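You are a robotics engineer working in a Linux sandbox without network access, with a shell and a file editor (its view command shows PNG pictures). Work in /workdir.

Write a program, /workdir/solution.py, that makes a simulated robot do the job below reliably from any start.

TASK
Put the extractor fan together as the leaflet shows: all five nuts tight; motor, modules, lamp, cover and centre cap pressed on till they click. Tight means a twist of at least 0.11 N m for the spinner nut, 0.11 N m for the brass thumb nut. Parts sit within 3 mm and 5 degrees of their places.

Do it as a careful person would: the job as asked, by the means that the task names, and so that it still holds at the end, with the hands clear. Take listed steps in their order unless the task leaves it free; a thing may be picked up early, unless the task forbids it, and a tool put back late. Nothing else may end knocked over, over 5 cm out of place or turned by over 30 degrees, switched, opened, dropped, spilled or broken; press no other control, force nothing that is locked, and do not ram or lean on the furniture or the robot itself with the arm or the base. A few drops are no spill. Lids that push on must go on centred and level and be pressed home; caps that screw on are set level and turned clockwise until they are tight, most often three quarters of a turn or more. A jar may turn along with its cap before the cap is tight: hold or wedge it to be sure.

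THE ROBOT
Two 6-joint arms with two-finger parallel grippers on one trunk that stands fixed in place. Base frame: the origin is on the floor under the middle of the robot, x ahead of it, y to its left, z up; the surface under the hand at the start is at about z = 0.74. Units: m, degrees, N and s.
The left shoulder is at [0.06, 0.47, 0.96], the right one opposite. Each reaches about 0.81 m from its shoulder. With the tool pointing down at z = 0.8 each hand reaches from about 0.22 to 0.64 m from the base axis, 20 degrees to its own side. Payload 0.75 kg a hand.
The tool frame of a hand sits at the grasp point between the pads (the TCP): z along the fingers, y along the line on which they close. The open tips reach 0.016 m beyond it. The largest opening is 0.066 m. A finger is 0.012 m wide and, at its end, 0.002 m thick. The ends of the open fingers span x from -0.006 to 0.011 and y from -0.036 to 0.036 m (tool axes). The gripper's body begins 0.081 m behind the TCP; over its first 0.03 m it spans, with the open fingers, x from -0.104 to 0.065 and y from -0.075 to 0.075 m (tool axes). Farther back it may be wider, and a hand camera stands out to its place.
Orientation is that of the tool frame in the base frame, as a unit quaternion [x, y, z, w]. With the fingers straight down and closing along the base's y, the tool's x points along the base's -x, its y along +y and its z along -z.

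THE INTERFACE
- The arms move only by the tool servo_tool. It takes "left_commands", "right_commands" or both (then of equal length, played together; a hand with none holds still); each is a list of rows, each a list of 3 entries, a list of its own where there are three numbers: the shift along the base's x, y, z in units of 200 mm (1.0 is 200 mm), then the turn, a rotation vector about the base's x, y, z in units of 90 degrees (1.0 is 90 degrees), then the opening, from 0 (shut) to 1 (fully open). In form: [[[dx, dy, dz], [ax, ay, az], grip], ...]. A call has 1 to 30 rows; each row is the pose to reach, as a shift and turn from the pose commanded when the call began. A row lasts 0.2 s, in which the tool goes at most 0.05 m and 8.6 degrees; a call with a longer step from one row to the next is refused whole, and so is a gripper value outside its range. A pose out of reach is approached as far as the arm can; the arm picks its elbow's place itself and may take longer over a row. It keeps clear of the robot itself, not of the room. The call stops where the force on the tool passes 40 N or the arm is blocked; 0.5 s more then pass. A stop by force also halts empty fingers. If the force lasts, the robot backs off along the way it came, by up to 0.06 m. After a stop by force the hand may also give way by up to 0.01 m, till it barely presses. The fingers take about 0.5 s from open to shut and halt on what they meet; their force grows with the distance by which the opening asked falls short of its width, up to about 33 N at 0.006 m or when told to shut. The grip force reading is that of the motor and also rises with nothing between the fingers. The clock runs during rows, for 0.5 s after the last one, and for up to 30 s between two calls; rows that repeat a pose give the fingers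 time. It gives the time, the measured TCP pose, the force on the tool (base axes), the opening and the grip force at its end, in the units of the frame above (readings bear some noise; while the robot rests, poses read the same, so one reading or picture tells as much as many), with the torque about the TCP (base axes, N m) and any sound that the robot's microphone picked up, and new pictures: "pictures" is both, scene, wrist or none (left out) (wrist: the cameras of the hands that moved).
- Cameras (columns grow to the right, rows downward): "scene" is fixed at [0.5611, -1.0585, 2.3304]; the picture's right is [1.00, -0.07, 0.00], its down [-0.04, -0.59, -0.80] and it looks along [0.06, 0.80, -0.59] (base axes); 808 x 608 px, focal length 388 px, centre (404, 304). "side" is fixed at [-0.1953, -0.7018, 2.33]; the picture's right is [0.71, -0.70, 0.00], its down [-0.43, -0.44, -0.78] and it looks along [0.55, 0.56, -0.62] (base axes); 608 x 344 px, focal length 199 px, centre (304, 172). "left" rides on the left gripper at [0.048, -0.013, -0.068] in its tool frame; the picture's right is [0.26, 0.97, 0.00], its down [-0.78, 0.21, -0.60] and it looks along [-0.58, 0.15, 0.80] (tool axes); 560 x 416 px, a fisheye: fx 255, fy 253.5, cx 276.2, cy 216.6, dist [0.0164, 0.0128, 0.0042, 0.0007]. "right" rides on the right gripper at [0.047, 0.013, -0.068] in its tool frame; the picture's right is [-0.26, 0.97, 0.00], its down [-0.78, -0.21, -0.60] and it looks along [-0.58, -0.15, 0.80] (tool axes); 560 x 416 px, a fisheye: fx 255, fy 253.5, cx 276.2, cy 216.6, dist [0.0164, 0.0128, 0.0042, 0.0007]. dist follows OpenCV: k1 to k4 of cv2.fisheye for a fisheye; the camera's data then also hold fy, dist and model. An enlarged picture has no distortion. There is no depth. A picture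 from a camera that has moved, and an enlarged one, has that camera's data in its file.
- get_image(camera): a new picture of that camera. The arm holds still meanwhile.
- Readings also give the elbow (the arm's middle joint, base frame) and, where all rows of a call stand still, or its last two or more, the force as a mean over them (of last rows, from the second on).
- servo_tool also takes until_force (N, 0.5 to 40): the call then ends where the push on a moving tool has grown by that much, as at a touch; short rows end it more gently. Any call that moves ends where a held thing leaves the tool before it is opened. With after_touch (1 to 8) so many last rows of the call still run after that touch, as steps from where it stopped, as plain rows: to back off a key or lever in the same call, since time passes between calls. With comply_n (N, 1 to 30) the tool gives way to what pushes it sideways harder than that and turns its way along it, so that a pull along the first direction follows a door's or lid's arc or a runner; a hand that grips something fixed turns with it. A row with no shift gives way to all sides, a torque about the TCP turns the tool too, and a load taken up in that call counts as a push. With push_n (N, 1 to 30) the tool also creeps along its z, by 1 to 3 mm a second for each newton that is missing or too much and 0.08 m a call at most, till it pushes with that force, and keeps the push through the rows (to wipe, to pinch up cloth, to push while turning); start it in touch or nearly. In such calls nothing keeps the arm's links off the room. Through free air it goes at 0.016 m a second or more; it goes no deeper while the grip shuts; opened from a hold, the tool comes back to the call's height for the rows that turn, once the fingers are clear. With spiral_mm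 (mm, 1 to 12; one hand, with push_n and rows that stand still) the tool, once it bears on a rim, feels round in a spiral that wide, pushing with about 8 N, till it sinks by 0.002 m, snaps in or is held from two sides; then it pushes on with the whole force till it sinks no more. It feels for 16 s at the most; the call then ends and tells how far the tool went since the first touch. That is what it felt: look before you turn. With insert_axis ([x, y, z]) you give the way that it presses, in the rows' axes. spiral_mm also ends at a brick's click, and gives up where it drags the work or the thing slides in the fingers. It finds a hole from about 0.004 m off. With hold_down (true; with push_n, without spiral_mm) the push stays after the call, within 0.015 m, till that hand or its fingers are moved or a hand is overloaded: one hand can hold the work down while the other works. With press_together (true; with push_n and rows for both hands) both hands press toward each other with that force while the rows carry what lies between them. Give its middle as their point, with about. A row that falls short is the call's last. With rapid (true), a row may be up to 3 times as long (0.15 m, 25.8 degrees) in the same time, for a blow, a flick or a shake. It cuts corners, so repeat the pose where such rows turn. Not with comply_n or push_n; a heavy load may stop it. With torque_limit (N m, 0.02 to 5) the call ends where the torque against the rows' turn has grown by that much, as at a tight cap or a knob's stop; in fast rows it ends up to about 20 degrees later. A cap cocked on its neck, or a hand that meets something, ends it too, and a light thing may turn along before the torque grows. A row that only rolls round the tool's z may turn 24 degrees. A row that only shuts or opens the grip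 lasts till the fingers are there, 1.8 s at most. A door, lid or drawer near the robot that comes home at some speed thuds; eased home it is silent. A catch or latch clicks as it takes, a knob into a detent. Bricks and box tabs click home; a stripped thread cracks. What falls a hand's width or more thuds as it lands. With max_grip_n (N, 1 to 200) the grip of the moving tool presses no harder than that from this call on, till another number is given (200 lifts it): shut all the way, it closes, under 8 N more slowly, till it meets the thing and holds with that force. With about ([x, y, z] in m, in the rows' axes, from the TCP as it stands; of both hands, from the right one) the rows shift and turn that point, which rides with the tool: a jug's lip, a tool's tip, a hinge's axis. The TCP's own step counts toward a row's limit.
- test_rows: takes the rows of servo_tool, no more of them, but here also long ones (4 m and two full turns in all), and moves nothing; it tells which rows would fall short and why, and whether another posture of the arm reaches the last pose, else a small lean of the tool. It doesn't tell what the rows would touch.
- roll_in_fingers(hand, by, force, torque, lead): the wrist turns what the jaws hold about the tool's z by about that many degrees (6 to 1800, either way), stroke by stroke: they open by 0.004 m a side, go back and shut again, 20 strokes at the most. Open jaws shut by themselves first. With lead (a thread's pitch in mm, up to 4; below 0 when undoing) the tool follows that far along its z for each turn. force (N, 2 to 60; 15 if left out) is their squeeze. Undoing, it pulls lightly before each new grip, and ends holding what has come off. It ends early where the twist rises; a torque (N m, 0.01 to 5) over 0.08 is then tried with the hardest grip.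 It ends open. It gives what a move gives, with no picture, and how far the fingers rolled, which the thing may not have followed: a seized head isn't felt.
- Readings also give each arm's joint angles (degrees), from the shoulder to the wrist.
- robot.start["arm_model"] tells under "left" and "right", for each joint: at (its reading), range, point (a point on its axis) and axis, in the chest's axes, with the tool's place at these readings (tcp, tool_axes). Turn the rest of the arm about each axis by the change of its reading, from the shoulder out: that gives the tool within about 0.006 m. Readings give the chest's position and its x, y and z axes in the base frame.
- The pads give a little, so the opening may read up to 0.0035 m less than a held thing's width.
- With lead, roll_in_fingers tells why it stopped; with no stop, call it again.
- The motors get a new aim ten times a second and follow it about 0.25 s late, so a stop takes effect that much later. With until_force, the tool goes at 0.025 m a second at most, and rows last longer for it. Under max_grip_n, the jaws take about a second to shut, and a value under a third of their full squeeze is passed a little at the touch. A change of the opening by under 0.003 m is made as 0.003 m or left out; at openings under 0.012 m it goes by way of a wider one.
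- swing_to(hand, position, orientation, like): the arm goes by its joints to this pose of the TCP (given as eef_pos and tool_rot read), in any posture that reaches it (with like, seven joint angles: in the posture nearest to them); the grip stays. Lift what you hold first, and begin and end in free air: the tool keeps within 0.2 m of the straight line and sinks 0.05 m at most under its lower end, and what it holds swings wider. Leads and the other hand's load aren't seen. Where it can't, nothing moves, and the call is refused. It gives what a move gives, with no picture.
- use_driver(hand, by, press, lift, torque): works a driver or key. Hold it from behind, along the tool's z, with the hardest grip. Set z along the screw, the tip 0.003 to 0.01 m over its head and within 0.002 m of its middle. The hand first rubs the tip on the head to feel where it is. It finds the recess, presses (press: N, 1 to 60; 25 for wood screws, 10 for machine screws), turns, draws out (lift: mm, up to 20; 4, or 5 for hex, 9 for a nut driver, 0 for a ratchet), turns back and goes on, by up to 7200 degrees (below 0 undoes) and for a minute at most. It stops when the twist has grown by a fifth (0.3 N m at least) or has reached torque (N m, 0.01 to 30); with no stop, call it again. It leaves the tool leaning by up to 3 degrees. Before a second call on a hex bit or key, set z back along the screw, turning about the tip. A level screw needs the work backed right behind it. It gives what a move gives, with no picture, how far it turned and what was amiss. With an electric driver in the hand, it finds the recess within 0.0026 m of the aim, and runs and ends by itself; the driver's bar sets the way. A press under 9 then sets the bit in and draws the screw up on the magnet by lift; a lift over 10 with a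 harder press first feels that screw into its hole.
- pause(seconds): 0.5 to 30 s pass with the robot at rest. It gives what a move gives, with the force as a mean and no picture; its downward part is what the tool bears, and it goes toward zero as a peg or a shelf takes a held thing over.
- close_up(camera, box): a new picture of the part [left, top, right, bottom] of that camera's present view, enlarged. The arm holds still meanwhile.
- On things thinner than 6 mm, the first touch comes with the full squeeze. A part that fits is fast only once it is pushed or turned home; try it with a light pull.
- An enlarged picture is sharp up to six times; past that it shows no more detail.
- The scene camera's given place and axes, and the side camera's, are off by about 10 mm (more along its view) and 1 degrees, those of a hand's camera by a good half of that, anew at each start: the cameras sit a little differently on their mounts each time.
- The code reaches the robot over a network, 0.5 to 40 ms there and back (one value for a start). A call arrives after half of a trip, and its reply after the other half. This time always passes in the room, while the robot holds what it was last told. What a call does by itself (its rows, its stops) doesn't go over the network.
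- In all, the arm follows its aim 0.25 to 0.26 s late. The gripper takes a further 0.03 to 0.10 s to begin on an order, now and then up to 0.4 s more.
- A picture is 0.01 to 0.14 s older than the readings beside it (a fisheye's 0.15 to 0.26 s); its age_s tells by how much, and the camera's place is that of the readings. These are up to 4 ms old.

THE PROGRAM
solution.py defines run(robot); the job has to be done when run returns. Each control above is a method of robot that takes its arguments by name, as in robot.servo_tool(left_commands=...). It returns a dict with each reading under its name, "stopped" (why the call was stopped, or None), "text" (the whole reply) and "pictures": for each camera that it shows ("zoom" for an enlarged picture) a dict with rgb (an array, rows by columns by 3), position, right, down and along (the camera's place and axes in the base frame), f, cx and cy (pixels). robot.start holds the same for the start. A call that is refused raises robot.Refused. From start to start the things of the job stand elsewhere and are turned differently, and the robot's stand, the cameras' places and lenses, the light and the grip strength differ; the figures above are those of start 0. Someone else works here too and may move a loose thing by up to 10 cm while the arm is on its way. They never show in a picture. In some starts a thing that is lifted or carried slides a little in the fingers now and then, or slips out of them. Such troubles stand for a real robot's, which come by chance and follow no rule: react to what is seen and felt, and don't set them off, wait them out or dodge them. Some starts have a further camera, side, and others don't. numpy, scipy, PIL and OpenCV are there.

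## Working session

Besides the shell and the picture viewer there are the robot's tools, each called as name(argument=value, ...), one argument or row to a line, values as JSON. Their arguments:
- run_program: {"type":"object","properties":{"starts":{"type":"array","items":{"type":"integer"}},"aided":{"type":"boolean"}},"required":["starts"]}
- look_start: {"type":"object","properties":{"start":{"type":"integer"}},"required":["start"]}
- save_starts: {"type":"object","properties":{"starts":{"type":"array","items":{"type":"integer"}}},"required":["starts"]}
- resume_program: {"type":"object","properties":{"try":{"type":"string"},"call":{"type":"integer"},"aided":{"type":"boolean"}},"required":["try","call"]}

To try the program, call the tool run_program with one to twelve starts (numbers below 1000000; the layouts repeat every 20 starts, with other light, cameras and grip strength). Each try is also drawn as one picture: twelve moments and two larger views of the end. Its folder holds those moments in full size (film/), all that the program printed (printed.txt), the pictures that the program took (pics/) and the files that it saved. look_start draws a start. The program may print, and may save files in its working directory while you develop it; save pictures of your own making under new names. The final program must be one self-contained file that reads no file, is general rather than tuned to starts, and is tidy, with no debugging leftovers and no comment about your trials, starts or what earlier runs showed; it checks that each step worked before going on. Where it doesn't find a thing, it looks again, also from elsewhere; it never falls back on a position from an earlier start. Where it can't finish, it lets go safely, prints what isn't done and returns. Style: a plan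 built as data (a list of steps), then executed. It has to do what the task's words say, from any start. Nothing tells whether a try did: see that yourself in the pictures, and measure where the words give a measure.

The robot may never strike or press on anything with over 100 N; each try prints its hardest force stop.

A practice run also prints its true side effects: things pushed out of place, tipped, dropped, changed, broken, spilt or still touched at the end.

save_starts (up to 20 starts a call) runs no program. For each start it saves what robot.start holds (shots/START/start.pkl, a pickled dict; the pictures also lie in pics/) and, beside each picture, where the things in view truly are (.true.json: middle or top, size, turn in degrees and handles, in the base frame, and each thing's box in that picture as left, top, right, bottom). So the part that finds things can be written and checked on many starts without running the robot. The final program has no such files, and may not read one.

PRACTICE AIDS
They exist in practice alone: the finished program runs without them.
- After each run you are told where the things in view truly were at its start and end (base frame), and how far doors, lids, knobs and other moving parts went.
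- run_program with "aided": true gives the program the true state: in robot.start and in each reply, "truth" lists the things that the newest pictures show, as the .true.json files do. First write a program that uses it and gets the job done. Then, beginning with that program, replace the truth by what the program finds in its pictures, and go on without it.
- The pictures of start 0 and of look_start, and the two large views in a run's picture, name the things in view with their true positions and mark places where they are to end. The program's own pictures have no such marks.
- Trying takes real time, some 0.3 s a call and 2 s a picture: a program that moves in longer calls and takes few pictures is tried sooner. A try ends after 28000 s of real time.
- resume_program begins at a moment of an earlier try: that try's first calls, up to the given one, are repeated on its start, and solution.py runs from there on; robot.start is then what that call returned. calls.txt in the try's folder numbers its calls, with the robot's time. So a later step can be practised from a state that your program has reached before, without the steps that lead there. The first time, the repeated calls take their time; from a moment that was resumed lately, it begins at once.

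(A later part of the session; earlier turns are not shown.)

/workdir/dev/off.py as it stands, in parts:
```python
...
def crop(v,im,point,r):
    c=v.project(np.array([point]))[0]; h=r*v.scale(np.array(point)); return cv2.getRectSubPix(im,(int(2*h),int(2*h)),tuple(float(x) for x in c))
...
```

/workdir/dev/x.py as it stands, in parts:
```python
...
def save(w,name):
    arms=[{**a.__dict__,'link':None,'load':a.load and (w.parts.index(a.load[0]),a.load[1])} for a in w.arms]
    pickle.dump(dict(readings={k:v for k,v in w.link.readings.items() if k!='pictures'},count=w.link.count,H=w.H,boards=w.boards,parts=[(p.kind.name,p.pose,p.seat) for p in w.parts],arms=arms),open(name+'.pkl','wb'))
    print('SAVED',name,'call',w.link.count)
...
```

run_program(
  starts=[261,262,264,266,267,268,272,274,275,277,278,279],
)

```text
start 261: the program ran to its end; ended at 1196 s after 793 calls; force stops 0; side effects: none; picture: runs/064_start261/film.png
truly, at the start (base frame, m): fan housing middle [0.419, -0.113, 0.779], turned 32.0 degrees; impeller middle [0.465, 0.184, 0.761], turned 58.0 degrees; fan grille middle [0.547, 0.34, 0.761], turned -3.0 degrees; fan motor middle [0.291, 0.211, 0.78], turned -81.0 degrees; spinner nut middle [0.39, 0.379, 0.758], turned 103.0 degrees; timer module middle [0.367, -0.504, 0.764], turned -173.0 degrees; humidity sensor middle [0.47, -0.445, 0.764], turned 123.0 degrees; pilot lamp middle [0.477, -0.359, 0.761], turned -156.0 degrees; terminal cover middle [0.543, -0.404, 0.767], turned 20.0 degrees; brass thumb nut middle [0.557, 0.126, 0.75], turned -66.0 degrees; brass thumb nut middle [0.311, 0.147, 0.755], turned -117.0 degrees; brass thumb nut middle [0.465, -0.52, 0.755], turned -113.0 degrees; brass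 thumb nut middle [0.293, -0.474, 0.755], turned 146.0 degrees; brass centre cap middle [0.372, -0.314, 0.756], turned -166.0 degrees; fan parts board middle [0.398, 0.258, 0.744], turned -90.0 degrees; fan fittings board middle [0.422, -0.414, 0.744], turned -86.0 degrees
truly, at the end (base frame, m): fan housing middle [0.289, -0.012, 0.779], turned -97.0 degrees; impeller middle [0.294, 0.019, 0.789], turned 21.0 degrees; fan grille middle [0.293, 0.017, 0.816], turned -7.0 degrees; fan motor middle [0.293, 0.018, 0.778], turned -104.0 degrees; spinner nut middle [0.293, 0.018, 0.81], turned 172.0 degrees; timer module middle [0.322, -0.092, 0.765], turned -96.0 degrees; humidity sensor middle [0.272, -0.086, 0.765], turned 173.0 degrees; pilot lamp middle [0.223, -0.08, 0.762], turned -87.0 degrees; terminal cover middle [0.3, -0.089, 0.768], turned 83.0 degrees; brass thumb nut middle [0.242, 0.083, 0.815], turned 63.0 degrees; brass thumb nut middle [0.357, 0.069, 0.815], turned 126.0 degrees; brass thumb nut middle [0.228, -0.033, 0.815], turned 4.0 degrees; brass thumb nut middle [0.344, -0.046, 0.815], turned -142.0 degrees; brass centre cap middle [0.293, 0.017, 0.83], turned -128.0 degrees; fan fittings board middle [0.422, -0.414, 0.744], turned -86.0 degrees; fan parts board middle [0.398, 0.258, 0.744], turned -90.0 degrees
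done: take over the arms
done: calibrate the left arm
done: find the leaflet
done: find the left board
done: calibrate the right arm
done: find the right board
done: find the parts
done: bring the housing within reach
done: press the motor in
done: put the impeller on
done: tighten the spinner nut
done: press the lamp in
done: press the humidity sensor in
done: press the timer in
done: press the cover on
done: put the grille on
done: tighten thumb nut 1
done: tighten thumb nut 2
done: tighten thumb nut 3
done: tighten thumb nut 4
done: press the centre cap on
done: clear the left hand
done: clear the right hand

start 262: the program ran to its end; ended at 1350 s after 919 calls; force stops 0; side effects: none; picture: runs/064_start262/film.png
truly, at the start (base frame, m): fan housing middle [0.386, 0.138, 0.779], turned -7.0 degrees; impeller middle [0.347, 0.528, 0.761], turned 7.0 degrees; fan grille middle [0.507, 0.549, 0.761], turned 92.0 degrees; fan motor middle [0.302, 0.284, 0.78], turned -159.0 degrees; spinner nut middle [0.455, 0.283, 0.758], turned -30.0 degrees; timer module middle [0.316, -0.394, 0.751], turned 92.0 degrees; humidity sensor middle [0.411, -0.209, 0.764], turned 92.0 degrees; pilot lamp middle [0.36, -0.162, 0.761], turned 49.0 degrees; terminal cover middle [0.307, -0.277, 0.767], turned -86.0 degrees; brass thumb nut middle [0.31, 0.388, 0.755], turned 74.0 degrees; brass thumb nut middle [0.515, 0.272, 0.751], turned -128.0 degrees; brass thumb nut middle [0.308, -0.335, 0.755], turned -170.0 degrees; brass thumb nut middle [0.529, -0.337, 0.755], turned -102.0 degrees; brass centre cap middle [0.553, -0.094, 0.752], turned 151.0 degrees; fan fittings board middle [0.41, -0.233, 0.744], turned -93.0 degrees; fan parts board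 middle [0.413, 0.414, 0.744], turned -89.0 degrees
truly, at the end (base frame, m): fan housing middle [0.315, -0.012, 0.779], turned 180.0 degrees; impeller middle [0.343, -0.012, 0.789], turned -155.0 degrees; fan grille middle [0.344, -0.012, 0.816], turned 0.0 degrees; fan motor middle [0.345, -0.012, 0.778], turned 169.0 degrees; spinner nut middle [0.345, -0.012, 0.81], turned -155.0 degrees; timer module middle [0.238, -0.053, 0.765], turned 180.0 degrees; humidity sensor middle [0.239, -0.003, 0.765], turned 89.0 degrees; pilot lamp middle [0.239, 0.047, 0.762], turned 50.0 degrees; terminal cover middle [0.239, -0.031, 0.768], turned -180.0 degrees; brass thumb nut middle [0.403, 0.046, 0.815], turned -138.0 degrees; brass thumb nut middle [0.287, 0.046, 0.815], turned -104.0 degrees; brass thumb nut middle [0.286, -0.07, 0.815], turned -92.0 degrees; brass thumb nut middle [0.402, -0.07, 0.815], turned 20.0 degrees; brass centre cap middle [0.344, -0.012, 0.83], turned -98.0 degrees; fan parts board middle [0.413, 0.414, 0.744], turned -89.0 degrees; fan fittings board middle [0.41, -0.235, 0.744], turned -93.0 degrees
done: take over the arms
done: calibrate the left arm
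done: find the leaflet
done: find the left board
done: calibrate the right arm
done: find the right board
done: find the parts
done: bring the housing within reach
done: press the motor in
done: put the impeller on
done: tighten the spinner nut
done: press the lamp in
done: press the humidity sensor in
done: press the timer in
done: press the cover on
done: put the grille on
done: tighten thumb nut 1
done: tighten thumb nut 2
done: tighten thumb nut 3
done: tighten thumb nut 4
done: press the centre cap on
done: clear the left hand
done: clear the right hand

start 264: the program ran to its end; ended at 1436 s after 952 calls; force stops 0; side effects: none; picture: runs/064_start264/film.png
truly, at the start (base frame, m): fan housing middle [0.441, 0.122, 0.779], turned -15.0 degrees; impeller middle [0.363, 0.561, 0.761], turned 69.0 degrees; fan grille middle [0.575, 0.505, 0.76], turned 179.0 degrees; fan motor middle [0.466, 0.332, 0.78], turned -166.0 degrees; spinner nut middle [0.276, 0.319, 0.753], turned -1.0 degrees; timer module middle [0.346, -0.305, 0.762], turned -137.0 degrees; humidity sensor middle [0.286, -0.291, 0.764], turned -178.0 degrees; pilot lamp middle [0.566, -0.101, 0.761], turned 34.0 degrees; terminal cover middle [0.509, -0.307, 0.764], turned 69.0 degrees; brass thumb nut middle [0.351, 0.442, 0.755], turned -75.0 degrees; brass thumb nut middle [0.389, 0.361, 0.755], turned 131.0 degrees; brass thumb nut middle [0.329, -0.172, 0.755], turned -175.0 degrees; brass thumb nut middle [0.59, -0.178, 0.746], turned -167.0 degrees; brass centre cap middle [0.474, -0.17, 0.756], turned 35.0 degrees; fan fittings board middle [0.419, -0.159, 0.744], turned -87.0 degrees; fan parts board middle [0.413, 0.464, 0.744], turned -90.0 degrees
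truly, at the end (base frame, m): fan housing middle [0.359, 0.208, 0.779], turned -19.0 degrees; impeller middle [0.332, 0.218, 0.789], turned -10.0 degrees; fan grille middle [0.331, 0.218, 0.816], turned 161.0 degrees; fan motor middle [0.33, 0.218, 0.778], turned 157.0 degrees; spinner nut middle [0.33, 0.218, 0.81], turned 142.0 degrees; pilot lamp middle [0.412, 0.129, 0.762], turned 70.0 degrees; terminal cover middle [0.437, 0.203, 0.768], turned 161.0 degrees; brass thumb nut middle [0.257, 0.182, 0.815], turned 44.0 degrees; brass thumb nut middle [0.404, 0.254, 0.815], turned 99.0 degrees; brass thumb nut middle [0.294, 0.292, 0.815], turned -101.0 degrees; brass thumb nut middle [0.366, 0.145, 0.815], turned -39.0 degrees; brass centre cap middle [0.331, 0.218, 0.83], turned 114.0 degrees; fan parts board middle [0.413, 0.464, 0.744], turned -90.0 degrees; fan fittings board middle [0.419, -0.159, 0.744], turned -87.0 degrees
done: take over the arms
done: calibrate the left arm
done: find the leaflet
done: find the left board
done: calibrate the right arm
done: find the right board
done: find the parts
done: bring the housing within reach
done: press the motor in
done: put the impeller on
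done: tighten the spinner nut
done: press the lamp in
done: press the humidity sensor in
done: press the timer in
done: press the cover on
done: put the grille on
done: tighten thumb nut 1
thumb nut: the right hand stopped: stopped in row 8 (right hand): the held thing left the tool; the commanded pose is now the measured one; trying again
done: tighten thumb nut 2
done: tighten thumb nut 3
done: tighten thumb nut 4
done: press the centre cap on
done: clear the left hand
done: clear the right hand

start 266: the program ran to its end; ended at 1158 s after 782 calls; force stops 0; side effects: none; picture: runs/064_start266/film.png
truly, at the start (base frame, m): fan housing middle [0.441, -0.007, 0.779], turned -56.0 degrees; impeller middle [0.351, 0.366, 0.761], turned -97.0 degrees; fan grille middle [0.497, 0.34, 0.761], turned -97.0 degrees; fan motor middle [0.305, 0.214, 0.78], turned 40.0 degrees; spinner nut middle [0.48, 0.448, 0.749], turned 143.0 degrees; timer module middle [0.334, -0.288, 0.764], turned 149.0 degrees; humidity sensor middle [0.365, -0.491, 0.751], turned -2.0 degrees; pilot lamp middle [0.434, -0.174, 0.752], turned 10.0 degrees; terminal cover middle [0.513, -0.357, 0.767], turned -43.0 degrees; brass thumb nut middle [0.41, 0.242, 0.755], turned -1.0 degrees; brass thumb nut middle [0.374, 0.25, 0.755], turned -10.0 degrees; brass thumb nut middle [0.366, -0.386, 0.755], turned -27.0 degrees; brass thumb nut middle [0.388, -0.277, 0.755], turned 86.0 degrees; brass centre cap middle [0.4, -0.33, 0.756], turned 74.0 degrees; fan fittings board middle [0.418, -0.327, 0.744], turned -90.0 degrees; fan parts board middle [0.424, 0.304, 0.744], turned -97.0 degrees
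truly, at the end (base frame, m): fan housing middle [0.319, -0.023, 0.779], turned -96.0 degrees; impeller middle [0.321, 0.006, 0.789], turned -152.0 degrees; fan grille middle [0.322, 0.007, 0.816], turned 175.0 degrees; fan motor middle [0.322, 0.007, 0.778], turned 18.0 degrees; spinner nut middle [0.322, 0.007, 0.81], turned 119.0 degrees; timer module middle [0.353, -0.103, 0.765], turned 85.0 degrees; humidity sensor middle [0.304, -0.098, 0.765], turned -96.0 degrees; pilot lamp middle [0.254, -0.093, 0.762], turned 35.0 degrees; terminal cover middle [0.331, -0.101, 0.768], turned -97.0 degrees; brass thumb nut middle [0.27, 0.07, 0.815], turned 36.0 degrees; brass thumb nut middle [0.386, 0.058, 0.815], turned -24.0 degrees; brass thumb nut middle [0.259, -0.045, 0.815], turned -135.0 degrees; brass thumb nut middle [0.374, -0.057, 0.815], turned 109.0 degrees; brass centre cap middle [0.322, 0.007, 0.83], turned 114.0 degrees; fan fittings board middle [0.418, -0.327, 0.744], turned -90.0 degrees; fan parts board middle [0.424, 0.304, 0.744], turned -97.0 degrees
done: take over the arms
done: calibrate the left arm
done: find the leaflet
done: find the left board
done: calibrate the right arm
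done: find the right board
done: find the parts
done: bring the housing within reach
done: press the motor in
done: put the impeller on
done: tighten the spinner nut
done: press the lamp in
done: press the humidity sensor in
done: press the timer in
done: press the cover on
done: put the grille on
done: tighten thumb nut 1
done: tighten thumb nut 2
done: tighten thumb nut 3
done: tighten thumb nut 4
done: press the centre cap on
done: clear the left hand
done: clear the right hand

start 267: the program ran to its end; ended at 1207 s after 780 calls; force stops 0; side effects: none; picture: runs/064_start267/film.png
truly, at the start (base frame, m): fan housing middle [0.412, -0.016, 0.779], turned 144.0 degrees; impeller middle [0.353, 0.45, 0.761], turned 97.0 degrees; fan grille middle [0.548, 0.349, 0.761], turned 15.0 degrees; fan motor middle [0.31, 0.234, 0.78], turned -123.0 degrees; spinner nut middle [0.46, 0.238, 0.758], turned -3.0 degrees; timer module middle [0.581, -0.293, 0.764], turned 145.0 degrees; humidity sensor middle [0.404, -0.239, 0.764], turned 10.0 degrees; pilot lamp middle [0.457, -0.302, 0.761], turned 95.0 degrees; terminal cover middle [0.381, -0.386, 0.767], turned 161.0 degrees; brass thumb nut middle [0.32, 0.33, 0.755], turned -26.0 degrees; brass thumb nut middle [0.425, 0.355, 0.755], turned 65.0 degrees; brass thumb nut middle [0.446, -0.377, 0.755], turned -68.0 degrees; brass thumb nut middle [0.456, -0.464, 0.75], turned 70.0 degrees; brass centre cap middle [0.56, -0.199, 0.756], turned -95.0 degrees; fan fittings board middle [0.429, -0.315, 0.744], turned -98.0 degrees; fan parts board middle [0.429, 0.337, 0.744], turned -100.0 degrees
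truly, at the end (base frame, m): fan housing middle [0.314, -0.02, 0.779], turned -90.0 degrees; impeller middle [0.316, 0.011, 0.789], turned 43.0 degrees; fan grille middle [0.315, 0.009, 0.816], turned 0.0 degrees; fan motor middle [0.314, 0.01, 0.778], turned -137.0 degrees; spinner nut middle [0.314, 0.01, 0.81], turned 109.0 degrees; timer module middle [0.356, -0.096, 0.765], turned 90.0 degrees; humidity sensor middle [0.306, -0.096, 0.765], turned 90.0 degrees; pilot lamp middle [0.256, -0.096, 0.762], turned 139.0 degrees; terminal cover middle [0.334, -0.096, 0.768], turned -90.0 degrees; brass thumb nut middle [0.372, 0.068, 0.815], turned -56.0 degrees; brass thumb nut middle [0.256, 0.068, 0.815], turned 46.0 degrees; brass thumb nut middle [0.256, -0.048, 0.815], turned 22.0 degrees; brass thumb nut middle [0.372, -0.048, 0.815], turned -102.0 degrees; brass centre cap middle [0.315, 0.009, 0.83], turned -65.0 degrees; fan parts board middle [0.429, 0.337, 0.744], turned -100.0 degrees; fan fittings board middle [0.429, -0.315, 0.744], turned -98.0 degrees
done: take over the arms
done: calibrate the left arm
done: find the leaflet
done: find the left board
done: calibrate the right arm
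done: find the right board
done: find the parts
done: bring the housing within reach
done: press the motor in
done: put the impeller on
done: tighten the spinner nut
done: press the lamp in
done: press the humidity sensor in
done: press the timer in
done: press the cover on
done: put the grille on
done: tighten thumb nut 1
done: tighten thumb nut 2
done: tighten thumb nut 3
done: tighten thumb nut 4
done: press the centre cap on
done: clear the left hand
done: clear the right hand

start 268: the program ran to its end; ended at 1302 s after 865 calls; force stops 0; side effects: none; picture: runs/064_start268/film.png
truly, at the start (base frame, m): fan housing middle [0.464, 0.066, 0.779], turned 26.0 degrees; impeller middle [0.324, 0.452, 0.761], turned 88.0 degrees; fan grille middle [0.483, 0.551, 0.761], turned -151.0 degrees; fan motor middle [0.327, 0.362, 0.78], turned 173.0 degrees; spinner nut middle [0.585, 0.312, 0.753], turned -10.0 degrees; timer module middle [0.382, -0.219, 0.764], turned 28.0 degrees; humidity sensor middle [0.36, -0.278, 0.764], turned 117.0 degrees; pilot lamp middle [0.269, -0.169, 0.761], turned 98.0 degrees; terminal cover middle [0.396, -0.368, 0.765], turned 118.0 degrees; brass thumb nut middle [0.441, 0.361, 0.755], turned -50.0 degrees; brass thumb nut middle [0.545, 0.305, 0.755], turned -159.0 degrees; brass thumb nut middle [0.517, -0.278, 0.755], turned 7.0 degrees; brass thumb nut middle [0.553, -0.122, 0.755], turned -140.0 degrees; brass centre cap middle [0.591, -0.229, 0.747], turned -58.0 degrees; fan fittings board middle [0.411, -0.216, 0.744], turned -89.0 degrees; fan parts board middle [0.42, 0.409, 0.744], turned -88.0 degrees
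truly, at the end (base frame, m): fan housing middle [0.339, 0.129, 0.779], turned -111.0 degrees; impeller middle [0.351, 0.158, 0.789], turned 51.0 degrees; fan grille middle [0.35, 0.156, 0.816], turned 159.0 degrees; fan motor middle [0.35, 0.157, 0.778], turned 152.0 degrees; spinner nut middle [0.35, 0.157, 0.81], turned -60.0 degrees; timer module middle [0.351, 0.043, 0.765], turned 68.0 degrees; terminal cover middle [0.33, 0.051, 0.768], turned 68.0 degrees; brass thumb nut middle [0.275, 0.124, 0.815], turned -103.0 degrees; brass thumb nut middle [0.317, 0.232, 0.815], turned -168.0 degrees; brass thumb nut middle [0.425, 0.19, 0.815], turned 138.0 degrees; brass thumb nut middle [0.383, 0.082, 0.815], turned -28.0 degrees; brass centre cap middle [0.35, 0.156, 0.83], turned 37.0 degrees; fan parts board middle [0.42, 0.409, 0.744], turned -88.0 degrees; fan fittings board middle [0.411, -0.216, 0.744], turned -89.0 degrees
done: take over the arms
done: calibrate the left arm
done: find the leaflet
done: find the left board
done: calibrate the right arm
done: find the right board
done: find the parts
done: bring the housing within reach
done: press the motor in
done: put the impeller on
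done: tighten the spinner nut
done: press the lamp in
done: press the humidity sensor in
done: press the timer in
done: press the cover on
done: put the grille on
done: tighten thumb nut 1
done: tighten thumb nut 2
done: tighten thumb nut 3
done: tighten thumb nut 4
done: press the centre cap on
done: clear the left hand
done: clear the right hand

start 272: the program ran to its end; ended at 1256 s after 870 calls; force stops 0; side effects: none; picture: runs/064_start272/film.png
truly, at the start (base frame, m): fan housing middle [0.437, -0.012, 0.779], turned -113.0 degrees; impeller middle [0.359, 0.343, 0.761], turned 157.0 degrees; fan grille middle [0.573, 0.365, 0.761], turned -28.0 degrees; fan motor middle [0.36, 0.23, 0.78], turned 15.0 degrees; spinner nut middle [0.311, 0.179, 0.758], turned -71.0 degrees; timer module middle [0.484, -0.198, 0.764], turned -59.0 degrees; humidity sensor middle [0.531, -0.255, 0.764], turned 33.0 degrees; pilot lamp middle [0.494, -0.452, 0.761], turned 133.0 degrees; terminal cover middle [0.329, -0.303, 0.767], turned 170.0 degrees; brass thumb nut middle [0.528, 0.158, 0.755], turned 149.0 degrees; brass thumb nut middle [0.391, 0.435, 0.755], turned 78.0 degrees; brass thumb nut middle [0.568, -0.211, 0.755], turned 63.0 degrees; brass thumb nut middle [0.383, -0.208, 0.755], turned -2.0 degrees; brass centre cap middle [0.387, -0.46, 0.752], turned 82.0 degrees; fan fittings board middle [0.428, -0.318, 0.744], turned -93.0 degrees; fan parts board middle [0.426, 0.297, 0.744], turned -96.0 degrees
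truly, at the end (base frame, m): fan housing middle [0.326, -0.036, 0.779], turned -92.0 degrees; impeller middle [0.326, -0.006, 0.789], turned 126.0 degrees; fan grille middle [0.327, -0.007, 0.816], turned -92.0 degrees; fan motor middle [0.327, -0.006, 0.778], turned -4.0 degrees; spinner nut middle [0.327, -0.006, 0.81], turned 23.0 degrees; timer module middle [0.366, -0.114, 0.765], turned -91.0 degrees; humidity sensor middle [0.316, -0.112, 0.765], turned 89.0 degrees; pilot lamp middle [0.266, -0.111, 0.762], turned -169.0 degrees; terminal cover middle [0.344, -0.113, 0.768], turned -92.0 degrees; brass thumb nut middle [0.271, 0.053, 0.815], turned 173.0 degrees; brass thumb nut middle [0.387, 0.05, 0.815], turned 87.0 degrees; brass thumb nut middle [0.267, -0.063, 0.815], turned 74.0 degrees; brass thumb nut middle [0.383, -0.066, 0.815], turned -20.0 degrees; brass centre cap middle [0.327, -0.007, 0.83], turned 172.0 degrees; fan fittings board middle [0.428, -0.318, 0.744], turned -93.0 degrees; fan parts board middle [0.426, 0.297, 0.744], turned -96.0 degrees
done: take over the arms
done: calibrate the left arm
done: find the leaflet
done: find the left board
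done: calibrate the right arm
done: find the right board
done: find the parts
done: bring the housing within reach
done: press the motor in
done: put the impeller on
done: tighten the spinner nut
done: press the lamp in
done: press the humidity sensor in
done: press the timer in
done: press the cover on
done: put the grille on
done: tighten thumb nut 1
done: tighten thumb nut 2
done: tighten thumb nut 3
done: tighten thumb nut 4
done: press the centre cap on
done: clear the left hand
done: clear the right hand

start 274: the program ran to its end; ended at 1408 s after 952 calls; force stops 0; side effects: none; picture: runs/064_start274/film.png
truly, at the start (base frame, m): fan housing middle [0.476, -0.044, 0.779], turned 87.0 degrees; impeller middle [0.317, 0.353, 0.761], turned -48.0 degrees; fan grille middle [0.576, 0.358, 0.76], turned -6.0 degrees; fan motor middle [0.441, 0.246, 0.78], turned -104.0 degrees; spinner nut middle [0.589, 0.194, 0.758], turned 172.0 degrees; timer module middle [0.518, -0.49, 0.751], turned -63.0 degrees; humidity sensor middle [0.39, -0.212, 0.764], turned -174.0 degrees; pilot lamp middle [0.426, -0.166, 0.747], turned -179.0 degrees; terminal cover middle [0.587, -0.364, 0.766], turned 103.0 degrees; brass thumb nut middle [0.41, 0.183, 0.755], turned -161.0 degrees; brass thumb nut middle [0.339, 0.224, 0.755], turned -114.0 degrees; brass thumb nut middle [0.325, -0.432, 0.755], turned -173.0 degrees; brass thumb nut middle [0.507, -0.274, 0.755], turned 47.0 degrees; brass centre cap middle [0.441, -0.358, 0.756], turned -64.0 degrees; fan fittings board middle [0.428, -0.323, 0.744], turned -90.0 degrees; fan parts board middle [0.424, 0.273, 0.744], turned -79.0 degrees
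truly, at the end (base frame, m): fan housing middle [0.348, -0.062, 0.779], turned -99.0 degrees; impeller middle [0.353, -0.034, 0.789], turned -97.0 degrees; fan grille middle [0.352, -0.033, 0.816], turned -99.0 degrees; fan motor middle [0.353, -0.033, 0.778], turned -158.0 degrees; spinner nut middle [0.353, -0.033, 0.81], turned -67.0 degrees; timer module middle [0.378, -0.144, 0.765], turned 81.0 degrees; humidity sensor middle [0.328, -0.136, 0.765], turned 171.0 degrees; pilot lamp middle [0.279, -0.128, 0.762], turned -73.0 degrees; terminal cover middle [0.356, -0.14, 0.768], turned -99.0 degrees; brass thumb nut middle [0.419, 0.016, 0.815], turned 160.0 degrees; brass thumb nut middle [0.305, 0.034, 0.815], turned -92.0 degrees; brass thumb nut middle [0.286, -0.081, 0.815], turned -89.0 degrees; brass thumb nut middle [0.401, -0.099, 0.815], turned -160.0 degrees; brass centre cap middle [0.352, -0.033, 0.83], turned -27.0 degrees; fan fittings board middle [0.428, -0.323, 0.744], turned -90.0 degrees; fan parts board middle [0.424, 0.273, 0.744], turned -79.0 degrees
done: take over the arms
done: calibrate the left arm
done: find the leaflet
done: find the left board
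done: calibrate the right arm
done: find the right board
done: find the parts
done: bring the housing within reach
done: press the motor in
done: put the impeller on
done: tighten the spinner nut
done: press the lamp in
done: press the humidity sensor in
done: press the timer in
done: press the cover on
done: put the grille on
done: tighten thumb nut 1
done: tighten thumb nut 2
done: tighten thumb nut 3
done: tighten thumb nut 4
done: press the centre cap on
done: clear the left hand
done: clear the right hand

start 275: the program ran to its end; ended at 1240 s after 812 calls; force stops 0; side effects: none; picture: runs/064_start275/film.png
truly, at the start (base frame, m): fan housing middle [0.425, -0.103, 0.779], turned 97.0 degrees; impeller middle [0.348, 0.237, 0.761], turned -85.0 degrees; fan grille middle [0.496, 0.309, 0.761], turned 132.0 degrees; fan motor middle [0.338, 0.134, 0.78], turned -88.0 degrees; spinner nut middle [0.486, 0.062, 0.758], turned -66.0 degrees; timer module middle [0.29, -0.471, 0.764], turned 78.0 degrees; humidity sensor middle [0.481, -0.357, 0.764], turned -21.0 degrees; pilot lamp middle [0.27, -0.509, 0.761], turned 4.0 degrees; terminal cover middle [0.375, -0.537, 0.767], turned 168.0 degrees; brass thumb nut middle [0.313, 0.325, 0.75], turned 179.0 degrees; brass thumb nut middle [0.56, 0.195, 0.755], turned -82.0 degrees; brass thumb nut middle [0.53, -0.289, 0.755], turned -28.0 degrees; brass thumb nut middle [0.59, -0.292, 0.746], turned 169.0 degrees; brass centre cap middle [0.446, -0.435, 0.756], turned -28.0 degrees; fan parts board middle [0.433, 0.191, 0.744], turned -85.0 degrees; fan fittings board middle [0.421, -0.418, 0.744], turned -93.0 degrees
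truly, at the end (base frame, m): fan housing middle [0.353, -0.028, 0.779], turned 2.0 degrees; impeller middle [0.325, -0.029, 0.789], turned 37.0 degrees; fan grille middle [0.323, -0.03, 0.816], turned 2.0 degrees; fan motor middle [0.323, -0.03, 0.778], turned -73.0 degrees; spinner nut middle [0.323, -0.03, 0.81], turned -171.0 degrees; timer module middle [0.428, 0.016, 0.765], turned 2.0 degrees; humidity sensor middle [0.43, -0.034, 0.765], turned 2.0 degrees; pilot lamp middle [0.431, -0.084, 0.762], turned 35.0 degrees; terminal cover middle [0.428, -0.006, 0.768], turned -178.0 degrees; brass thumb nut middle [0.379, 0.031, 0.815], turned 169.0 degrees; brass thumb nut middle [0.263, 0.026, 0.815], turned 30.0 degrees; brass thumb nut middle [0.268, -0.09, 0.815], turned -131.0 degrees; brass thumb nut middle [0.383, -0.085, 0.815], turned 114.0 degrees; brass centre cap middle [0.323, -0.03, 0.83], turned 32.0 degrees; fan fittings board middle [0.42, -0.418, 0.744], turned -93.0 degrees; fan parts board middle [0.433, 0.195, 0.744], turned -86.0 degrees
done: take over the arms
done: calibrate the left arm
done: find the leaflet
done: find the left board
done: calibrate the right arm
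done: find the right board
done: find the parts
done: bring the housing within reach
done: press the motor in
done: put the impeller on
spinner nut: the left hand has no free way; trying again
done: tighten the spinner nut
lamp: the lamp was not straight in the fingers; trying again
done: press the lamp in
done: press the humidity sensor in
done: press the timer in
done: press the cover on
done: put the grille on
done: tighten thumb nut 1
done: tighten thumb nut 2
done: tighten thumb nut 3
done: tighten thumb nut 4
done: press the centre cap on
done: clear the left hand
done: clear the right hand

start 277: the program ran to its end; ended at 1724 s after 1102 calls; force stops 0; side effects: none; picture: runs/064_start277/film.png
truly, at the start (base frame, m): fan housing middle [0.413, 0.119, 0.779], turned -101.0 degrees; impeller middle [0.326, 0.523, 0.761], turned -122.0 degrees; fan grille middle [0.499, 0.464, 0.761], turned -68.0 degrees; fan motor middle [0.274, 0.333, 0.78], turned -47.0 degrees; spinner nut middle [0.343, 0.32, 0.758], turned -60.0 degrees; timer module middle [0.292, -0.108, 0.764], turned 18.0 degrees; humidity sensor middle [0.327, -0.208, 0.764], turned 121.0 degrees; pilot lamp middle [0.502, -0.147, 0.761], turned 149.0 degrees; terminal cover middle [0.408, -0.354, 0.767], turned 61.0 degrees; brass thumb nut middle [0.386, 0.356, 0.755], turned -9.0 degrees; brass thumb nut middle [0.482, 0.342, 0.755], turned -130.0 degrees; brass thumb nut middle [0.473, -0.278, 0.755], turned -115.0 degrees; brass thumb nut middle [0.416, -0.076, 0.75], turned 36.0 degrees; brass centre cap middle [0.36, -0.141, 0.756], turned -149.0 degrees; fan fittings board middle [0.373, -0.222, 0.744], turned -88.0 degrees; fan parts board middle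 [0.362, 0.423, 0.744], turned -93.0 degrees
truly, at the end (base frame, m): fan housing middle [0.327, 0.105, 0.779], turned -35.0 degrees; impeller middle [0.301, 0.123, 0.789], turned 167.0 degrees; fan grille middle [0.302, 0.121, 0.816], turned -125.0 degrees; fan motor middle [0.302, 0.122, 0.778], turned -67.0 degrees; spinner nut middle [0.302, 0.122, 0.81], turned -8.0 degrees; pilot lamp middle [0.357, 0.014, 0.762], turned -122.0 degrees; terminal cover middle [0.401, 0.078, 0.768], turned -35.0 degrees; brass thumb nut middle [0.383, 0.137, 0.815], turned -62.0 degrees; brass thumb nut middle [0.222, 0.108, 0.815], turned -154.0 degrees; brass thumb nut middle [0.288, 0.203, 0.815], turned -47.0 degrees; brass thumb nut middle [0.317, 0.042, 0.815], turned 128.0 degrees; brass centre cap middle [0.302, 0.121, 0.83], turned -175.0 degrees; fan parts board middle [0.362, 0.423, 0.744], turned -93.0 degrees; fan fittings board middle [0.373, -0.222, 0.744], turned -88.0 degrees
done: take over the arms
done: calibrate the left arm
done: find the leaflet
done: find the left board
done: calibrate the right arm
done: find the right board
done: find the parts
done: bring the housing within reach
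motor: no hand can take the motor; trying again
motor: no hand can take the motor; trying again
done: press the motor in
done: put the impeller on
done: tighten the spinner nut
done: press the lamp in
done: press the humidity sensor in
done: press the timer in
done: press the cover on
done: put the grille on
done: tighten thumb nut 1
done: tighten thumb nut 2
thumb nut: the thumb nut was not straight in the fingers; trying again
done: tighten thumb nut 3
done: tighten thumb nut 4
done: press the centre cap on
done: clear the left hand
done: clear the right hand

start 278: the program ran to its end; ended at 1320 s after 894 calls; force stops 0; side effects: none; picture: runs/064_start278/film.png
truly, at the start (base frame, m): fan housing middle [0.427, 0.021, 0.779], turned 159.0 degrees; impeller middle [0.419, 0.208, 0.758], turned -80.0 degrees; fan grille middle [0.506, 0.419, 0.761], turned 77.0 degrees; fan motor middle [0.561, 0.211, 0.776], turned -170.0 degrees; spinner nut middle [0.299, 0.491, 0.758], turned 51.0 degrees; timer module middle [0.387, -0.185, 0.764], turned 158.0 degrees; humidity sensor middle [0.353, -0.309, 0.764], turned -125.0 degrees; pilot lamp middle [0.468, -0.417, 0.761], turned 102.0 degrees; terminal cover middle [0.504, -0.294, 0.767], turned -56.0 degrees; brass thumb nut middle [0.329, 0.259, 0.755], turned 20.0 degrees; brass thumb nut middle [0.365, 0.431, 0.755], turned -136.0 degrees; brass thumb nut middle [0.593, -0.188, 0.75], turned -98.0 degrees; brass thumb nut middle [0.401, -0.281, 0.755], turned 23.0 degrees; brass centre cap middle [0.353, -0.41, 0.756], turned -128.0 degrees; fan fittings board middle [0.426, -0.289, 0.744], turned -91.0 degrees; fan parts board middle [0.424, 0.361, 0.744], turned -90.0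 degrees
truly, at the end (base frame, m): fan housing middle [0.31, -0.005, 0.779], turned -88.0 degrees; impeller middle [0.308, 0.023, 0.789], turned -95.0 degrees; fan grille middle [0.31, 0.025, 0.816], turned 2.0 degrees; fan motor middle [0.309, 0.025, 0.778], turned 81.0 degrees; spinner nut middle [0.309, 0.025, 0.81], turned -121.0 degrees; timer module middle [0.355, -0.079, 0.765], turned 92.0 degrees; humidity sensor middle [0.305, -0.081, 0.765], turned -87.0 degrees; pilot lamp middle [0.255, -0.083, 0.762], turned 166.0 degrees; terminal cover middle [0.333, -0.08, 0.768], turned 92.0 degrees; brass thumb nut middle [0.249, 0.081, 0.815], turned 132.0 degrees; brass thumb nut middle [0.364, 0.085, 0.815], turned -168.0 degrees; brass thumb nut middle [0.253, -0.035, 0.815], turned -126.0 degrees; brass thumb nut middle [0.369, -0.031, 0.815], turned 136.0 degrees; brass centre cap middle [0.31, 0.025, 0.83], turned -80.0 degrees; fan parts board middle [0.424, 0.361, 0.744], turned -90.0 degrees; fan fittings board middle [0.426, -0.289, 0.744], turned -91.0 degrees
done: take over the arms
done: calibrate the left arm
done: find the leaflet
done: find the left board
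done: calibrate the right arm
done: find the right board
done: find the parts
done: bring the housing within reach
done: press the motor in
done: put the impeller on
done: tighten the spinner nut
done: press the lamp in
done: press the humidity sensor in
done: press the timer in
done: press the cover on
done: put the grille on
done: tighten thumb nut 1
done: tighten thumb nut 2
thumb nut: the right hand stopped: out of reach; trying again
while getting clear: swing_to was refused: it found no way there; nothing moved
thumb nut: the right hand stopped: out of reach; trying again
while getting clear: the right hand stopped: out of reach
done: tighten thumb nut 3
done: tighten thumb nut 4
done: press the centre cap on
done: clear the left hand
done: clear the right hand

start 279: the program ran to its end; ended at 1184 s after 814 calls; force stops 0; side effects: none; picture: runs/064_start279/film.png
truly, at the start (base frame, m): fan housing middle [0.418, 0.013, 0.779], turned -166.0 degrees; impeller middle [0.345, 0.45, 0.761], turned 112.0 degrees; fan grille middle [0.532, 0.427, 0.761], turned -10.0 degrees; fan motor middle [0.553, 0.157, 0.775], turned 91.0 degrees; spinner nut middle [0.327, 0.27, 0.758], turned -17.0 degrees; timer module middle [0.441, -0.235, 0.764], turned -161.0 degrees; humidity sensor middle [0.475, -0.353, 0.764], turned 145.0 degrees; pilot lamp middle [0.303, -0.458, 0.761], turned -105.0 degrees; terminal cover middle [0.539, -0.44, 0.767], turned 176.0 degrees; brass thumb nut middle [0.302, 0.359, 0.755], turned -77.0 degrees; brass thumb nut middle [0.534, 0.246, 0.755], turned 81.0 degrees; brass thumb nut middle [0.3, -0.343, 0.755], turned 158.0 degrees; brass thumb nut middle [0.566, -0.248, 0.755], turned -16.0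 degrees; brass centre cap middle [0.355, -0.334, 0.756], turned 88.0 degrees; fan fittings board middle [0.427, -0.357, 0.744], turned -96.0 degrees; fan leaflet middle [0.718, -0.091, 0.873], turned -91.0 degrees
truly, at the end (base frame, m): fan housing middle [0.314, -0.011, 0.779], turned -95.0 degrees; impeller middle [0.317, 0.02, 0.789], turned 52.0 degrees; fan grille middle [0.317, 0.018, 0.816], turned -94.0 degrees; fan motor middle [0.316, 0.019, 0.778], turned -37.0 degrees; spinner nut middle [0.316, 0.019, 0.81], turned -172.0 degrees; timer module middle [0.35, -0.09, 0.765], turned -95.0 degrees; humidity sensor middle [0.3, -0.086, 0.765], turned -94.0 degrees; pilot lamp middle [0.25, -0.082, 0.762], turned -142.0 degrees; terminal cover middle [0.328, -0.089, 0.768], turned -95.0 degrees; brass thumb nut middle [0.263, 0.081, 0.815], turned -67.0 degrees; brass thumb nut middle [0.379, 0.072, 0.815], turned 38.0 degrees; brass thumb nut middle [0.37, -0.044, 0.815], turned 173.0 degrees; brass thumb nut middle [0.254, -0.034, 0.815], turned 70.0 degrees; brass centre cap middle [0.317, 0.018, 0.83], turned 128.0 degrees; fan fittings board middle [0.427, -0.357, 0.744], turned -96.0 degrees; fan parts board middle [0.424, 0.33, 0.744], turned -97.0 degrees
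done: take over the arms
done: calibrate the left arm
done: find the leaflet
done: find the left board
done: calibrate the right arm
done: find the right board
done: find the parts
done: bring the housing within reach
done: press the motor in
done: put the impeller on
done: tighten the spinner nut
done: press the lamp in
done: press the humidity sensor in
done: press the timer in
done: press the cover on
done: put the grille on
done: tighten thumb nut 1
done: tighten thumb nut 2
done: tighten thumb nut 3
done: tighten thumb nut 4
done: press the centre cap on
done: clear the left hand
done: clear the right hand
```

```bash
cd /workdir; cmp solution.py runs/064_start278/solution.py && echo same; rm -f pics/a.png; python3 -c "
from PIL import Image
import glob
o=Image.new('RGB',(1600,900))
for i,d in enumerate(sorted(glob.glob('runs/064_start*'))):
    m=Image.open(sorted(glob.glob(d+'/film/*.png'))[-1]).convert('RGB'); w,h=m.size
    o.paste(m.crop((int(w*.2),int(h*.12),int(w*.8),int(h*.72))).resize((400,300),Image.LANCZOS),(400*(i%4),300*(i//4)))
o.save('pics/a.png')"; head -20 solution.py
```

```text
same
"""Puts the extractor fan together.

The hand cameras are calibrated on the fingers and on the housing. Every thing is found by
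matching an edge model of it, is measured again in the fingers and against its place before it
goes in, and is checked there afterwards. Lengths are in mm, angles in radians, and a pose is a
4 x 4 matrix in the base frame unless said otherwise.
"""
from copy import copy
from dataclasses import dataclass
from functools import lru_cache
from itertools import permutations

import cv2
import numpy as np
from scipy.optimize import lsq_linear
from scipy.spatial.transform import Rotation

DEG = np.pi / 180
TABLE = 740.0
BOARD_THICKNESS = 9.0
```

View /workdir/pics/a.png

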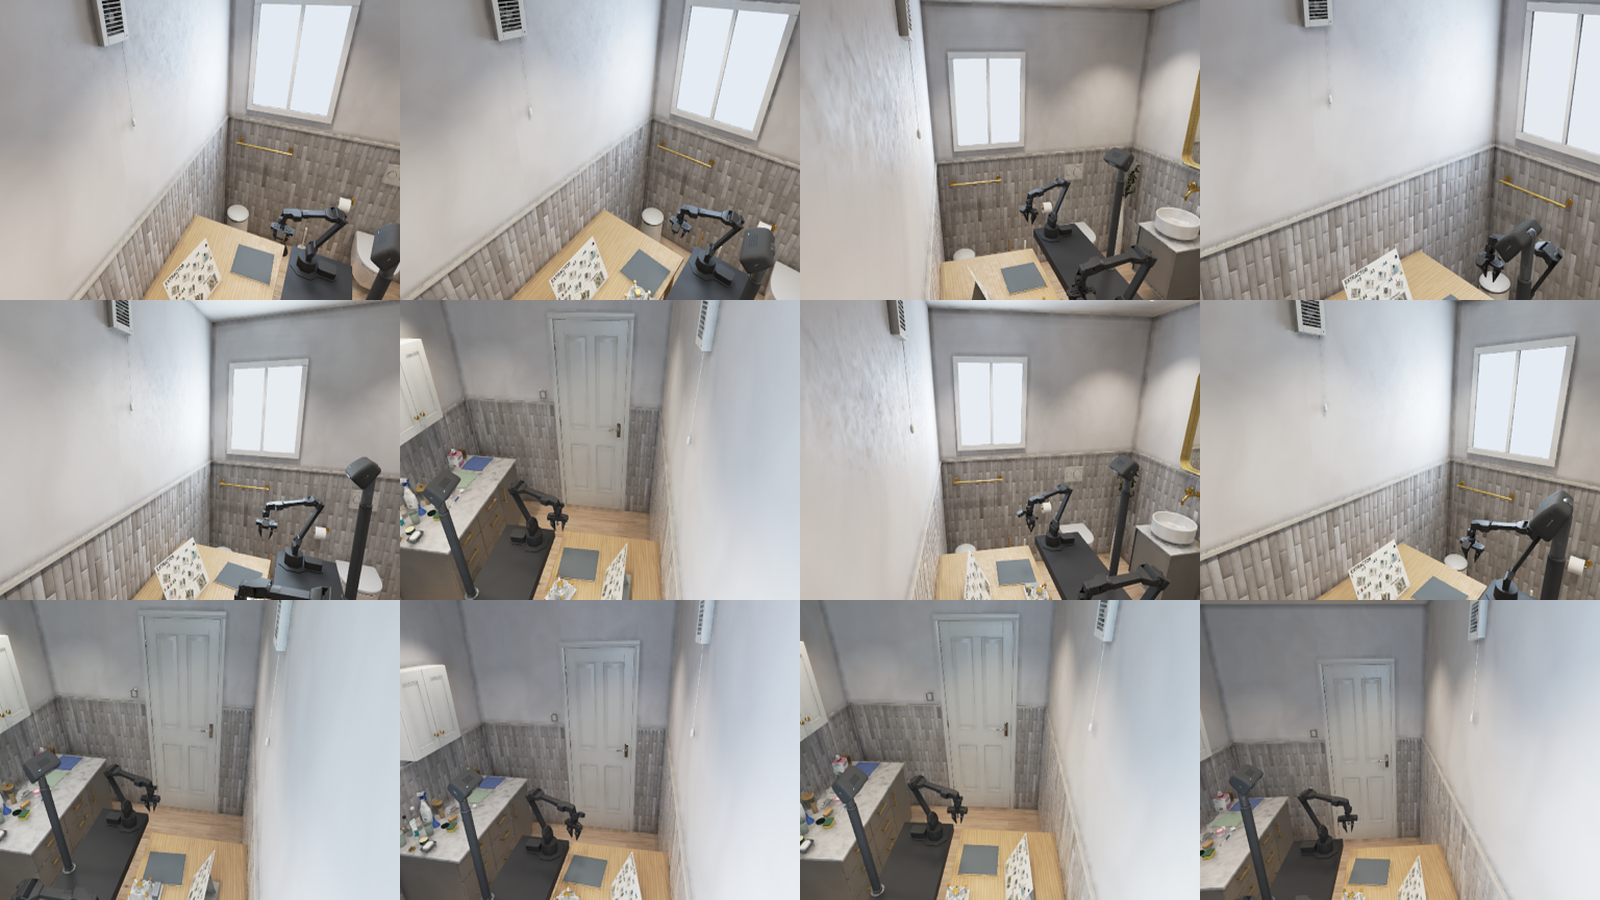

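```bash
cd /workdir; rm -f pics/a.png; python3 -c "
from PIL import Image
import glob
o=Image.new('RGB',(1600,900))
for i,d in enumerate(sorted(glob.glob('runs/064_start*'))):
    m=Image.open(d+'/film.png').convert('RGB')
    o.paste(m.crop((1020,405,1220,555)).resize((400,300),Image.LANCZOS),(400*(i%4),300*(i//4)))
o.save('pics/a.png')"
```

```text
(no output)
```

View /workdir/pics/a.png

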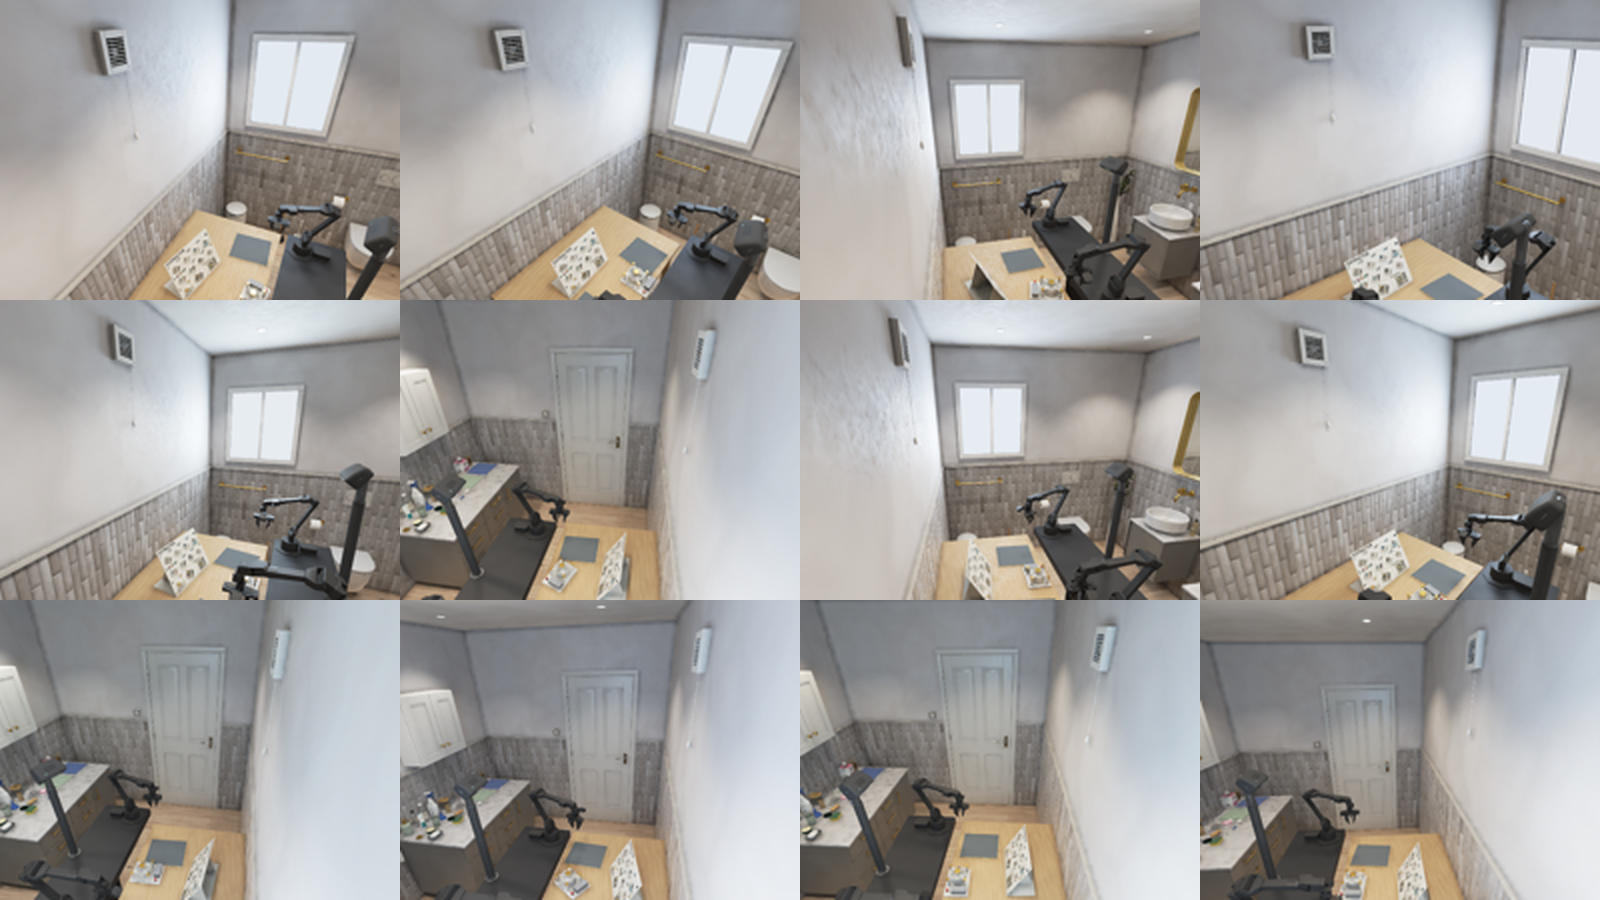

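```bash
cd /workdir && cmp solution.py /tmp/final_064.py && echo "identical to run 064" && python3 -m py_compile solution.py && echo compiles && wc -l solution.py && grep -nE "open\(|pickle|truth|np\.load|imwrite|imread|\.save\(" solution.py; echo "grep done"
```

```text
identical to run 064
compiles
2414 solution.py
grep done
```

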